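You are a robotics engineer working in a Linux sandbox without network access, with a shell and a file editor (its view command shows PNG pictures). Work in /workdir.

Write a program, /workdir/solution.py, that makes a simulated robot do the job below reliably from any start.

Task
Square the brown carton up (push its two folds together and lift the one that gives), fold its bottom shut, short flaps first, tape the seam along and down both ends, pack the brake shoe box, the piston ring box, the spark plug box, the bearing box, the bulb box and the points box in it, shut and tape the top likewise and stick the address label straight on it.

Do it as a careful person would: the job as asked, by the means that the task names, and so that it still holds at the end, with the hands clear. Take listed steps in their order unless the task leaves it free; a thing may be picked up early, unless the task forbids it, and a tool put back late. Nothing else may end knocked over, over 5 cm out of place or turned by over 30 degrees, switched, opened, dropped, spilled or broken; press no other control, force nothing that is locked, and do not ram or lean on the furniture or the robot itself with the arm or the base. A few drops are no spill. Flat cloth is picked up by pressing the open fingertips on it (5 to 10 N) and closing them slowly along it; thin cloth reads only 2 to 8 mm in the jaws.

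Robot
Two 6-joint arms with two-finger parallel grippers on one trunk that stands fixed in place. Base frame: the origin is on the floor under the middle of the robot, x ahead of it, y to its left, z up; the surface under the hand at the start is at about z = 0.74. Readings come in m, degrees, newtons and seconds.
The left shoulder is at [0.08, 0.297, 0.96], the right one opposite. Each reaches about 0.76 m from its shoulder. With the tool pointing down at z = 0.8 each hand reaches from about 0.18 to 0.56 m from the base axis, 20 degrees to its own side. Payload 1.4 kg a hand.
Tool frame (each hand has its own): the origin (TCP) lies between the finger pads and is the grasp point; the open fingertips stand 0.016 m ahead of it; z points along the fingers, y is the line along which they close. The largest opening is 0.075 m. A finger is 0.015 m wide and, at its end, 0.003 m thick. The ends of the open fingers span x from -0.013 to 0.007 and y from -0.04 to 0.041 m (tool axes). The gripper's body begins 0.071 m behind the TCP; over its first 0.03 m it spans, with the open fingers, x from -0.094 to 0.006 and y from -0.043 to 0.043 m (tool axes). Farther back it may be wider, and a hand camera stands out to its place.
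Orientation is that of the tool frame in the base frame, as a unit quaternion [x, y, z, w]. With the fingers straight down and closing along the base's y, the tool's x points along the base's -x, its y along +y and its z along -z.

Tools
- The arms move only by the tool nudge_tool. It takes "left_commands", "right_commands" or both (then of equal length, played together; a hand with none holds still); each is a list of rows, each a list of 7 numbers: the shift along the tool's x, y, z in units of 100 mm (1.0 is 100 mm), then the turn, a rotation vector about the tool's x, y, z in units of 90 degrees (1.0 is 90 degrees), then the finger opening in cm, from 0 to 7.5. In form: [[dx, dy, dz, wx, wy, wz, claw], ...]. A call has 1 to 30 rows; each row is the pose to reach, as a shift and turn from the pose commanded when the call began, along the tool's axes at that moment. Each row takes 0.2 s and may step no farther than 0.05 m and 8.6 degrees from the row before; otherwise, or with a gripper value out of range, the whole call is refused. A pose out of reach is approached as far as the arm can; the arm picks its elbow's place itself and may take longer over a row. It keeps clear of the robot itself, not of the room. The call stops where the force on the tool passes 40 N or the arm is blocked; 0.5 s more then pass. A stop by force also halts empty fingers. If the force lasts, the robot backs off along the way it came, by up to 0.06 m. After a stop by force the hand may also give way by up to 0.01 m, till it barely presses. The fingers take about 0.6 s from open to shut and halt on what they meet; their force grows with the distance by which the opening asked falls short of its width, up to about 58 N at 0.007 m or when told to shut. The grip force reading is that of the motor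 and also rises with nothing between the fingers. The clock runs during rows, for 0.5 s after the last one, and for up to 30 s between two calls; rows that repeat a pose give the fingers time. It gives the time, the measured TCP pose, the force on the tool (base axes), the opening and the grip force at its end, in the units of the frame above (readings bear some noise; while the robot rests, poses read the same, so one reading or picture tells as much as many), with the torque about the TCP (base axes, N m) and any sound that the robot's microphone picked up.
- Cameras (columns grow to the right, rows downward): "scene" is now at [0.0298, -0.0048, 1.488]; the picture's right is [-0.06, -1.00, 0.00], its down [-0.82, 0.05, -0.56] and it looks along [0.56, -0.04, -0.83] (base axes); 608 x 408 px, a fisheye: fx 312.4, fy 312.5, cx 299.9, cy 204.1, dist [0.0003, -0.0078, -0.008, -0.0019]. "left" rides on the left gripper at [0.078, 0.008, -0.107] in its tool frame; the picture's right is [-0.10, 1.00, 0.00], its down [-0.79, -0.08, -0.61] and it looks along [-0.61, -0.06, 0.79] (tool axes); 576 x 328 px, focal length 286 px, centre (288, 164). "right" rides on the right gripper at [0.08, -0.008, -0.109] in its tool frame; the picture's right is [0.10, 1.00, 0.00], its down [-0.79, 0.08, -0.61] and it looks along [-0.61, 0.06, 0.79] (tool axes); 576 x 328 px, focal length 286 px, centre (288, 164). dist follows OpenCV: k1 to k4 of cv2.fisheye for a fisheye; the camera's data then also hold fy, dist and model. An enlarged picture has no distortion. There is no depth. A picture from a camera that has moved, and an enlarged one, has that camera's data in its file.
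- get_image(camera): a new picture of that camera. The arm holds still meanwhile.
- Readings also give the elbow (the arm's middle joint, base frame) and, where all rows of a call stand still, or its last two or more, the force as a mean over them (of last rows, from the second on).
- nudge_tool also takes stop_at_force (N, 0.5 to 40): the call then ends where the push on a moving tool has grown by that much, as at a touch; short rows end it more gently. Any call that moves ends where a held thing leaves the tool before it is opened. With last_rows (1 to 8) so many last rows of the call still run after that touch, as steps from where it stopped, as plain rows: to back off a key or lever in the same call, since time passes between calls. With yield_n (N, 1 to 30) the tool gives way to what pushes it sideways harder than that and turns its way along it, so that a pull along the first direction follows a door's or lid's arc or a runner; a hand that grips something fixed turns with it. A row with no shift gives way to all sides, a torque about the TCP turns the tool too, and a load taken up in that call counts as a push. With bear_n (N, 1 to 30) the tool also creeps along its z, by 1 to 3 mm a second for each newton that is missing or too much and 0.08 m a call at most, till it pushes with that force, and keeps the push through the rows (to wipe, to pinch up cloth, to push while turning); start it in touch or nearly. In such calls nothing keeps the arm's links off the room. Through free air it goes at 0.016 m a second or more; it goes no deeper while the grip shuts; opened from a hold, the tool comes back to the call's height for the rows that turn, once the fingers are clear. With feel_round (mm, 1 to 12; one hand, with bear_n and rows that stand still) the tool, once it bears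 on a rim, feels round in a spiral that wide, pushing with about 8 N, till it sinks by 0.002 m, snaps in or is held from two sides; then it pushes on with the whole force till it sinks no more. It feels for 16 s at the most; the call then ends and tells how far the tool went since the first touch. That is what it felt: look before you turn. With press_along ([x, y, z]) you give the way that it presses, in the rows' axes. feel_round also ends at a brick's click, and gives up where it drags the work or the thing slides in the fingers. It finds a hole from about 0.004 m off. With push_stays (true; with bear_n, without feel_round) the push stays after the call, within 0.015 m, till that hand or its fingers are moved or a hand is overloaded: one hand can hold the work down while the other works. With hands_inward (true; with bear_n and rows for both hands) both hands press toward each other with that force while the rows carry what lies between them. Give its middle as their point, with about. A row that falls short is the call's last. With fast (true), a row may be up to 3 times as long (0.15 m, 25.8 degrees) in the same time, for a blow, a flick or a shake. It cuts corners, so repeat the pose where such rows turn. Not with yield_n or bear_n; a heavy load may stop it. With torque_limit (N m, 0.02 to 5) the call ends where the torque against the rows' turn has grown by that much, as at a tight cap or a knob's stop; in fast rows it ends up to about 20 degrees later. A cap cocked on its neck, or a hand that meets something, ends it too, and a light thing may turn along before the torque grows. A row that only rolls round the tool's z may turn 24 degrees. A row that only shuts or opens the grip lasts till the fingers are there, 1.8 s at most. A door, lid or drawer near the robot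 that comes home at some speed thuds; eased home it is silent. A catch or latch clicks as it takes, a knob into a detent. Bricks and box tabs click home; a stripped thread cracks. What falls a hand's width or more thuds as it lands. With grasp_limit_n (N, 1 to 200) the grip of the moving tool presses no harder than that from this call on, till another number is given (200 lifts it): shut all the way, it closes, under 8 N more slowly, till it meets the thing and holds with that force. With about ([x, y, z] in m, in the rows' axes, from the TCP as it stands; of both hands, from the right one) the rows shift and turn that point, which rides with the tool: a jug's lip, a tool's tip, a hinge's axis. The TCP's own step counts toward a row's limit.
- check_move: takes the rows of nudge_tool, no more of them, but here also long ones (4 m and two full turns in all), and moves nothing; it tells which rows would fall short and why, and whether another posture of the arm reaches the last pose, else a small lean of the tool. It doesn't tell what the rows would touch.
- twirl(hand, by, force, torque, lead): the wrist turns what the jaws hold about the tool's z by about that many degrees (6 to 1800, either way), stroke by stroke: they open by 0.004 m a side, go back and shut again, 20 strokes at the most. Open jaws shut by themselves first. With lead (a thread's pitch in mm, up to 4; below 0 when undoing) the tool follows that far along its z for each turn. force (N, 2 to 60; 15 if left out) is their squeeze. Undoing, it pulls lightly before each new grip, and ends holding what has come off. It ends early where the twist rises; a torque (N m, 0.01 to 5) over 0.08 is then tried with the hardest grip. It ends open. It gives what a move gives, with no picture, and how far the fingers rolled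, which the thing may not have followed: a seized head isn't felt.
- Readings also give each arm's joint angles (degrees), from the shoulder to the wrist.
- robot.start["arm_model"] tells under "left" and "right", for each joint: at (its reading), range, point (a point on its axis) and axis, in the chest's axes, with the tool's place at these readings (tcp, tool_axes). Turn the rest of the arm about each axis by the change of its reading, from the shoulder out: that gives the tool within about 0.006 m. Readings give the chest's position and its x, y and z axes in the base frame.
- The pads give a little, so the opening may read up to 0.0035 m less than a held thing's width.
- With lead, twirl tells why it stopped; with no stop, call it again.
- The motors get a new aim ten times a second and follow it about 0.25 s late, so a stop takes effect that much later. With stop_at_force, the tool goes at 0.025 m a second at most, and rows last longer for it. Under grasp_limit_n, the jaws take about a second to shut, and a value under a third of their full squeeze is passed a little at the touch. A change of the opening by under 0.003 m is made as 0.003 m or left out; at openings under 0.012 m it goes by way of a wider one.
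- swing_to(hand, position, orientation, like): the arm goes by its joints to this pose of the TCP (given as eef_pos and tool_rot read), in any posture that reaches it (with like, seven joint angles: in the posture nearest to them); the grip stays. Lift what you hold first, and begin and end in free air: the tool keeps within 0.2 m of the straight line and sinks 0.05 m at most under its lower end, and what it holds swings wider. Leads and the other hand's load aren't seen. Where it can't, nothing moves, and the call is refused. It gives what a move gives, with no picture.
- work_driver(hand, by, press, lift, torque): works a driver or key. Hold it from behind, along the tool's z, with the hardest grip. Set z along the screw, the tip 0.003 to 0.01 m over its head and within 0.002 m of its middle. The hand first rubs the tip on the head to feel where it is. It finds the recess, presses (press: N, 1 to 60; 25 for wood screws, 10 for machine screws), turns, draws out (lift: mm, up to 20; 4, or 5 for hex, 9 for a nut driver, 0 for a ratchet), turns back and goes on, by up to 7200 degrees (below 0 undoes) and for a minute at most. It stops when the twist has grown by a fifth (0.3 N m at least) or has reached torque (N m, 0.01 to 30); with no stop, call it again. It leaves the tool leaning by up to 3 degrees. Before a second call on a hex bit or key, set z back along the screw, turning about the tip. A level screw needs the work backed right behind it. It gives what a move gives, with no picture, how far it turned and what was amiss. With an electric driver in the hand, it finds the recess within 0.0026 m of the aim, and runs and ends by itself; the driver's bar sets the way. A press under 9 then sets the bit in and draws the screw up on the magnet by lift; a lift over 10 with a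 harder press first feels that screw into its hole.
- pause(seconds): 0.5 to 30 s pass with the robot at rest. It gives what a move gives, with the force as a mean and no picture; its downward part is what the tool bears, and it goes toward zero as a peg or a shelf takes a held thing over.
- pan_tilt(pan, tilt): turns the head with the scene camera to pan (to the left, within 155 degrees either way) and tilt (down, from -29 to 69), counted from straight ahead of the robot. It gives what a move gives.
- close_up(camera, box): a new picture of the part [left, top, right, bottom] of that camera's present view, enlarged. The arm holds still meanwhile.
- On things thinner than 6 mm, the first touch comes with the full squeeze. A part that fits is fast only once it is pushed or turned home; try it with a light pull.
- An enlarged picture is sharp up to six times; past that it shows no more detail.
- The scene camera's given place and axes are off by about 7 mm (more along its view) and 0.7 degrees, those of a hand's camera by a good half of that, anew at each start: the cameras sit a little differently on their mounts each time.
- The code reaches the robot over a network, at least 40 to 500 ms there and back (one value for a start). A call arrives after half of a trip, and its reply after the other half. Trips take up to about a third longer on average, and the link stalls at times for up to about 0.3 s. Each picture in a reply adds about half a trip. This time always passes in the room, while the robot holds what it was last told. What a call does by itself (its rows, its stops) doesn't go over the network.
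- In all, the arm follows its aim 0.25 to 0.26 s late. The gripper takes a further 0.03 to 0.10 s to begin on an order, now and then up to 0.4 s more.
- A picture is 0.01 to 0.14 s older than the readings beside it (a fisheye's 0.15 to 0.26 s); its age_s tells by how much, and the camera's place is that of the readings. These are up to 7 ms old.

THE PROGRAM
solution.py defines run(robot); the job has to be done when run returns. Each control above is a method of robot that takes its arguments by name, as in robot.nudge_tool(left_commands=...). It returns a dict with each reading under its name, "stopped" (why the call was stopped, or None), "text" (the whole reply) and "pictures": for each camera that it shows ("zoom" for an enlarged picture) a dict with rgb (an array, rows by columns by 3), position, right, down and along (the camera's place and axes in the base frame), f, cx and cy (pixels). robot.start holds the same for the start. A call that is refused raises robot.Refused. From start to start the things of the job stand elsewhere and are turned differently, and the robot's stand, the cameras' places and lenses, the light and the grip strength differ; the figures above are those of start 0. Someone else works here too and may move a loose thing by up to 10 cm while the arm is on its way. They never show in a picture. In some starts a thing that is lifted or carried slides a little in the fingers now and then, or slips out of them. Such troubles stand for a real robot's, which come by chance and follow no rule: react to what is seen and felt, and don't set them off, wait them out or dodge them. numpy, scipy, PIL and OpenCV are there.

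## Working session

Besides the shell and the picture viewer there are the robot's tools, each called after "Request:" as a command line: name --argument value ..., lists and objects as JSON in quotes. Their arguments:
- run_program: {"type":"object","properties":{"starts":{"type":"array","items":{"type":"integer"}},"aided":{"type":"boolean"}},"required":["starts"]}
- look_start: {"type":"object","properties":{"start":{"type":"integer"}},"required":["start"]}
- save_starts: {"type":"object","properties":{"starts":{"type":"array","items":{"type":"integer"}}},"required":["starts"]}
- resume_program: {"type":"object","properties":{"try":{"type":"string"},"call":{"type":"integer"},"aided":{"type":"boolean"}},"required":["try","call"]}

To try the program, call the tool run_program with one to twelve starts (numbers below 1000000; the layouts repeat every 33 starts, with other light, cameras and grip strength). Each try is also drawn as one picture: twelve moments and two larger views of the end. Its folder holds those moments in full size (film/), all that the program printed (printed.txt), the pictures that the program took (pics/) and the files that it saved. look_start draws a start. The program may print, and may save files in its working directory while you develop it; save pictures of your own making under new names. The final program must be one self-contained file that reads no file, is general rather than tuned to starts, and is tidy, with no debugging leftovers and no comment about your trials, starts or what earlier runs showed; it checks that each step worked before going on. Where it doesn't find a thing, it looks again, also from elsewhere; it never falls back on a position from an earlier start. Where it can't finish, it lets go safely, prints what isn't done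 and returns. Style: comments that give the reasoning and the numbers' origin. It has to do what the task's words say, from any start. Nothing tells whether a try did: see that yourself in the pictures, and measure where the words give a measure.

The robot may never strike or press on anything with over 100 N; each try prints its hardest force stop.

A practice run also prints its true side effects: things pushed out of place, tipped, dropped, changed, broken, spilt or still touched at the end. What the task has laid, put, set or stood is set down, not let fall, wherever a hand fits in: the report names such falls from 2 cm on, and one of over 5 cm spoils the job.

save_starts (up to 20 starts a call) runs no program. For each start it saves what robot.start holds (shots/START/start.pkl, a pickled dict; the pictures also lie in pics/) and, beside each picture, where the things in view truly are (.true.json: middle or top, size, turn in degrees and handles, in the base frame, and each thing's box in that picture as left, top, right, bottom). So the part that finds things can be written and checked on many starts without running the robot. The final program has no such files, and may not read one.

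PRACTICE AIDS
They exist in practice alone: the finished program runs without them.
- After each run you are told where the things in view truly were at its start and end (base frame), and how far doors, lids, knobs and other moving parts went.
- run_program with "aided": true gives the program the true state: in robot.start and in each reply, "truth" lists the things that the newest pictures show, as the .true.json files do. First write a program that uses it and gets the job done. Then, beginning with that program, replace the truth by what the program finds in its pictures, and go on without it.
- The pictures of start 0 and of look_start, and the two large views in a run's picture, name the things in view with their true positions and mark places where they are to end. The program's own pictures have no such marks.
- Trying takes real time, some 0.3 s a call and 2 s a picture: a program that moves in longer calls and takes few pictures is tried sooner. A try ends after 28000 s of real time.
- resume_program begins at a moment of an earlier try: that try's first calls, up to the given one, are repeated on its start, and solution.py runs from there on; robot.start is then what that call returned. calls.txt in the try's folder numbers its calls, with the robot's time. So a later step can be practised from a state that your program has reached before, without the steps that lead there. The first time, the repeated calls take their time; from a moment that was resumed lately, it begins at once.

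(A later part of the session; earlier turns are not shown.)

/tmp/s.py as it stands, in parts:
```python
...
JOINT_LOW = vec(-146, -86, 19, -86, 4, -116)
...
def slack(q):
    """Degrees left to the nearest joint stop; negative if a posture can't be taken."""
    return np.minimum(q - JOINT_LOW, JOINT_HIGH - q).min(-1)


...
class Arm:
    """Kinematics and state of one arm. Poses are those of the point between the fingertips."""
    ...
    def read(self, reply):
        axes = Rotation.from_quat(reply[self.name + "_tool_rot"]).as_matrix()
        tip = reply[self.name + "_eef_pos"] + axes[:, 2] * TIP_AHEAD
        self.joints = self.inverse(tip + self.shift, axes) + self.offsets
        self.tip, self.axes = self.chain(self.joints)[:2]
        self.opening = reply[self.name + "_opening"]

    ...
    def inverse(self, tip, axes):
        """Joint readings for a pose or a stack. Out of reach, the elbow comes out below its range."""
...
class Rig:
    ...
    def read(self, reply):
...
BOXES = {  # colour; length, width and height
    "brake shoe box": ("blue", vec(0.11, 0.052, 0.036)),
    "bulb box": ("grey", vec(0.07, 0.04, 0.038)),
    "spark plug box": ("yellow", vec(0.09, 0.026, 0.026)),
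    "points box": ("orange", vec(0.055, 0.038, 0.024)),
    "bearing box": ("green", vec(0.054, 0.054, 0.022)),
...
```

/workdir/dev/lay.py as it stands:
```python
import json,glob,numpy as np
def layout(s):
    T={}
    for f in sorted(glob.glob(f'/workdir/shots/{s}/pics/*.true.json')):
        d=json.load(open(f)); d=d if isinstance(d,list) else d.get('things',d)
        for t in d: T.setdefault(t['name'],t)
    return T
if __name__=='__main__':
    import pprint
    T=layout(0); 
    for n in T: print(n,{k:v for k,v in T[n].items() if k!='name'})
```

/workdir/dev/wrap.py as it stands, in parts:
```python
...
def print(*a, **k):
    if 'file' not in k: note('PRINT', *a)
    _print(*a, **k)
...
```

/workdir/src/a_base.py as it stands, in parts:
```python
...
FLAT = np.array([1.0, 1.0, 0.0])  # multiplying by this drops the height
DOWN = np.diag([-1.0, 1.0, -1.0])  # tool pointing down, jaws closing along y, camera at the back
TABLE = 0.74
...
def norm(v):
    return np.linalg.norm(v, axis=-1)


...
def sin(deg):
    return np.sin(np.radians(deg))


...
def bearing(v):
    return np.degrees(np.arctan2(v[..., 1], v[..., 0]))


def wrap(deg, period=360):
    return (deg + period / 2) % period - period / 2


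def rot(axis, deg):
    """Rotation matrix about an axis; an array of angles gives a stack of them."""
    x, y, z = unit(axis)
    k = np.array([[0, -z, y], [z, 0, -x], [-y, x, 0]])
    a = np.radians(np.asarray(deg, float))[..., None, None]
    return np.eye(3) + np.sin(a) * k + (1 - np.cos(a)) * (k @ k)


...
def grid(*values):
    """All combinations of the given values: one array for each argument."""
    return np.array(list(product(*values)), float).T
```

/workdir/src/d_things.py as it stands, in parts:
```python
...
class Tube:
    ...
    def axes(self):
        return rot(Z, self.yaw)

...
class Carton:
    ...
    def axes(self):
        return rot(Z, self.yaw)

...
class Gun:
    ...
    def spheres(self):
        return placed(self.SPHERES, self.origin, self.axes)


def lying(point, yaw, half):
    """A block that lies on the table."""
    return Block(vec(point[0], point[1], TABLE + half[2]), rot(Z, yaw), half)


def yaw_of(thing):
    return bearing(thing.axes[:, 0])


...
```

Request:
run_program --starts '[6]'

```text
start 6: the program ran to its end; ended at 56 s after 231 calls; force stops 0; side effects: none; picture: runs/053_start6/film.png
truly, at the start (base frame, m): brown carton middle [0.428, 0.005, 0.742], turned -90.0 degrees; brake shoe box middle [0.633, 0.356, 0.758], turned 139.0 degrees; brown carton inside top [0.383, 0.005, 0.818], turned -90.0 degrees; piston ring box middle [0.319, 0.185, 0.749], turned -45.0 degrees; spark plug box middle [0.647, 0.238, 0.753], turned -120.0 degrees; bearing box middle [0.596, -0.023, 0.751], turned -162.0 degrees; bulb box middle [0.289, 0.289, 0.759], turned -14.0 degrees; points box middle [0.382, 0.402, 0.752], turned -140.0 degrees; address label middle [0.543, -0.475, 0.815],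 turned -90.0 degrees; brown carton back bottom flap middle [0.339, -0.145, 0.751], turned to 0.0 degrees (shut 90.0, open 0.0); brown carton front bottom flap middle [0.339, 0.005, 0.742], turned to 0.0 degrees (shut 90.0, open 0.0); brown carton left bottom flap middle [0.343, 0.04, 0.748], turned to 0.0 degrees (shut 90.0, open 0.0); brown carton left wall middle [0.428, 0.04, 0.748], turned to 2.0 degrees (shut 90.0, open 0.0); brown carton back wall middle [0.428, -0.145, 0.751], turned to 178.0 degrees (shut 90.0, open 0.0); brown carton left top flap middle [0.513, 0.04, 0.748], turned to 0.0 degrees (shut 90.0, open 0.0); brown carton front top flap middle [0.517, 0.005, 0.742], turned to 0.0 degrees (shut 90.0, open 0.0)
truly, at the end (base frame, m): brown carton middle [0.428, 0.005, 0.742], turned -90.0 degrees; brake shoe box middle [0.633, 0.356, 0.758], turned 139.0 degrees; brown carton inside top [0.383, 0.005, 0.818], turned -90.0 degrees; piston ring box middle [0.319, 0.185, 0.749], turned -45.0 degrees; spark plug box middle [0.647, 0.238, 0.753], turned -120.0 degrees; bearing box middle [0.596, -0.023, 0.751], turned -162.0 degrees; bulb box middle [0.289, 0.289, 0.759], turned -14.0 degrees; points box middle [0.382, 0.402, 0.752], turned -140.0 degrees; address label middle [0.543, -0.475, 0.815], turned -90.0 degrees; red tape gun middle [0.462, -0.348, 0.769], turned 5.0 degrees; label feeder middle [0.569, -0.475, 0.777], turned -90.0 degrees; brown carton back wall middle [0.428, -0.145, 0.751], turned to 178.0 degrees (shut 90.0, open 0.0); brown carton back top flap middle [0.517, -0.145, 0.751], turned to 0.0 degrees (shut 90.0, open 0.0); brown carton back bottom flap middle [0.339, -0.145, 0.751], turned to 0.0 degrees (shut 90.0, open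 0.0)
truly, parts that move: brown carton back bottom flap turns from 90 (shut) to 0 (open) degrees: 0 at the start, 0 to 0 on the way, 0 at the end; brown carton front bottom flap turns from 90 (shut) to 0 (open) degrees: 0 at the start, 0 to 0 on the way, 0 at the end; brown carton left bottom flap turns from 90 (shut) to 0 (open) degrees: 0 at the start, 0 to 0 on the way, 0 at the end; brown carton left wall turns from 90 (shut) to 0 (open) degrees: 2 at the start, 2 to 2 on the way, 2 at the end; brown carton back wall turns from 90 (shut) to 0 (open) degrees: 178 at the start, 178 to 178 on the way, 178 at the end; brown carton left top flap turns from 90 (shut) to 0 (open) degrees: 0 at the start, 0 to 0 on the way, 0 at the end; brown carton front top flap turns from 90 (shut) to 0 (open) degrees: 0 at the start, 0 to 0 on the way, 0 at the end; brown carton back top flap turns from 90 (shut) to 0 (open) degrees: 0 at the start, 0 to 0 on the way, 0 at the end
moved [2, 3, 3, 3] [array([ 1., -2.,  6.]), array([-2.,  1.,  2.])]
t: 11.8 ["left hand out of reach, approached as far as the arm can: row 2 (row 2: the arm can't take that pose from this posture; short by 0.02 m and 0.0 degrees)"]
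brief [-29, -29, 3, 3] [array([61., -2.,  7.]), array([-2.,  1.,  2.])]
t: 18.3 ["left hand out of reach, approached as far as the arm can: row 1 (row 1: the arm can't take that pose from this posture; short by 0.03 m and 0.0 degrees)"]
last out, not resynced [43, 44, 3, 3] [array([-38.,  -2.,   5.]), array([-2.,  1., -1.])]
resynced [4, 4, 3, 3] [array([0., 0., 0.]), array([-2.,  1., -1.])]
30.6 t: 30.6
left_eef_pos: [0.4711, 0.2989, 1.108]
left_tool_rot: [-0.001, 0.927, 0.002, 0.376]
left_wrist_force: [3.3, -0.3, 3.8]
left_ft_torque: [0.02, 0.06, 0.04]
left_opening: 0.0
left_grip_force: 45.9
swung [2, 3, 3, 3] [array([ 2., -1., -3.]), array([-2.,  1., -3.])]
37.6 t: 37.6
left_eef_pos: [0.4711, 0.2988, 1.1081]
left_tool_rot: [0.0, 0.927, 0.001, 0.376]
left_wrist_force: [3.4, -1.0, 3.2]
left_ft_torque: [0.0, 0.03, 0.0]
left_opening: 0.0
left_grip_force: 45.6
lef
swung [2, 3, 2, 2] [array([ 2., -1., -3.]), array([ 5.,  1., -6.])]
44.0
swung [2, 2, 2, 2] [array([-0., -1.,  2.]), array([  2.,   1., -11.])]
50.4
swung [2, 2, 2, 2] [array([-0., -1.,  2.]), array([-1.,  0.,  3.])]
```

```bash
cd /workdir/dev; cat > t29.py <<'E'
exec(open('base.py').read())
from lay import layout
JOINT_LOW[2]=28
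arms=[Arm('left'),Arm('right')]
def G(box,leans,skews):
    out=[]
    for quarter in (0,90,180,270):
        l,w=box.half[:2] if quarter%180==0 else box.half[1::-1]
        if 2*w>.06: continue
        jaws=min(.075,2*w+.022)
        tilt,lean,skew,inset=grid(range(-20,61,5),leans,skews,(.012,l,2*l-.012))
        F=box.axes@rot(Z,quarter)
        z=np.maximum(.005+.007*abs(sin(tilt))+jaws/2*abs(sin(lean)),2*box.half[2]-.025)
        ok=z+jaws/2*abs(sin(lean))<2*box.half[2]-.006
        tips=box.centre*FLAT+np.outer(inset-l,F[:,0])+np.outer(TABLE+z,Z)
        ax=F@rot(Z,skew)@rot(X,lean)@rot(Y,-tilt)@DOWN
        out.append((tips[ok],ax[ok],jaws))
    return out
def best(box,leans,skews):
    b=-99
    for a in arms:
        for tips,ax,jaws in G(box,leans,skews):
            q=a.inverse(tips,ax); s=slack(q); ok=s>0
            if ok.any():
                S=a.spheres(q[ok],jaws); c=(S[...,2]-S[...,3]).min(-1)-TABLE
                s=s[ok][c>.003]
                if len(s): b=max(b,s.max())
    return b
from collections import Counter
C=Counter()
for st in range(33):
    T=layout(st); o=[]
    for n in BOXES:
        box=lying(T[n]['centre'],T[n]['yaw'],BOXES[n][1]/2)
        for k,(l,s) in enumerate((([0],[0]),((-24,-16,-8,0,8,16,24),[0]),((-24,-16,-8,0,8,16,24),(-20,0,20)),(None,None))):
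            if l is None or best(box,l,s)>8: break
        C[k]+=1
        r=box.centre-arms[0].base
        if k: o.append('%s:%s r%.2f a%d'%(n[:3],'- lean skew NONE'.split()[k],norm(r[:2]),wrap(yaw_of(box)-bearing(r),180)))
    print(st,*o,sep='  ')
print(C)
E
python t29.py
```

```text
0
1
2  bra:skew r0.67 a63  pis:NONE r0.73 a-81
3
4  bra:NONE r0.69 a81  pis:NONE r0.72 a46
5  bra:lean r0.58 a68
6  spa:lean r0.59 a66
7
8
9  bra:lean r0.56 a75
10  spa:NONE r0.64 a-87
11  bra:lean r0.57 a76
12  bra:NONE r0.64 a84
13  spa:NONE r0.63 a-84
14
15
16
17  bra:lean r0.60 a69  spa:NONE r0.69 a-78
18
19
20
21
22
23  bul:lean r0.59 a-70
24
25
26
27
28
29
30
31
32  poi:NONE r0.73 a86
Counter({0: 183, 3: 8, 1: 6, 2: 1})
```

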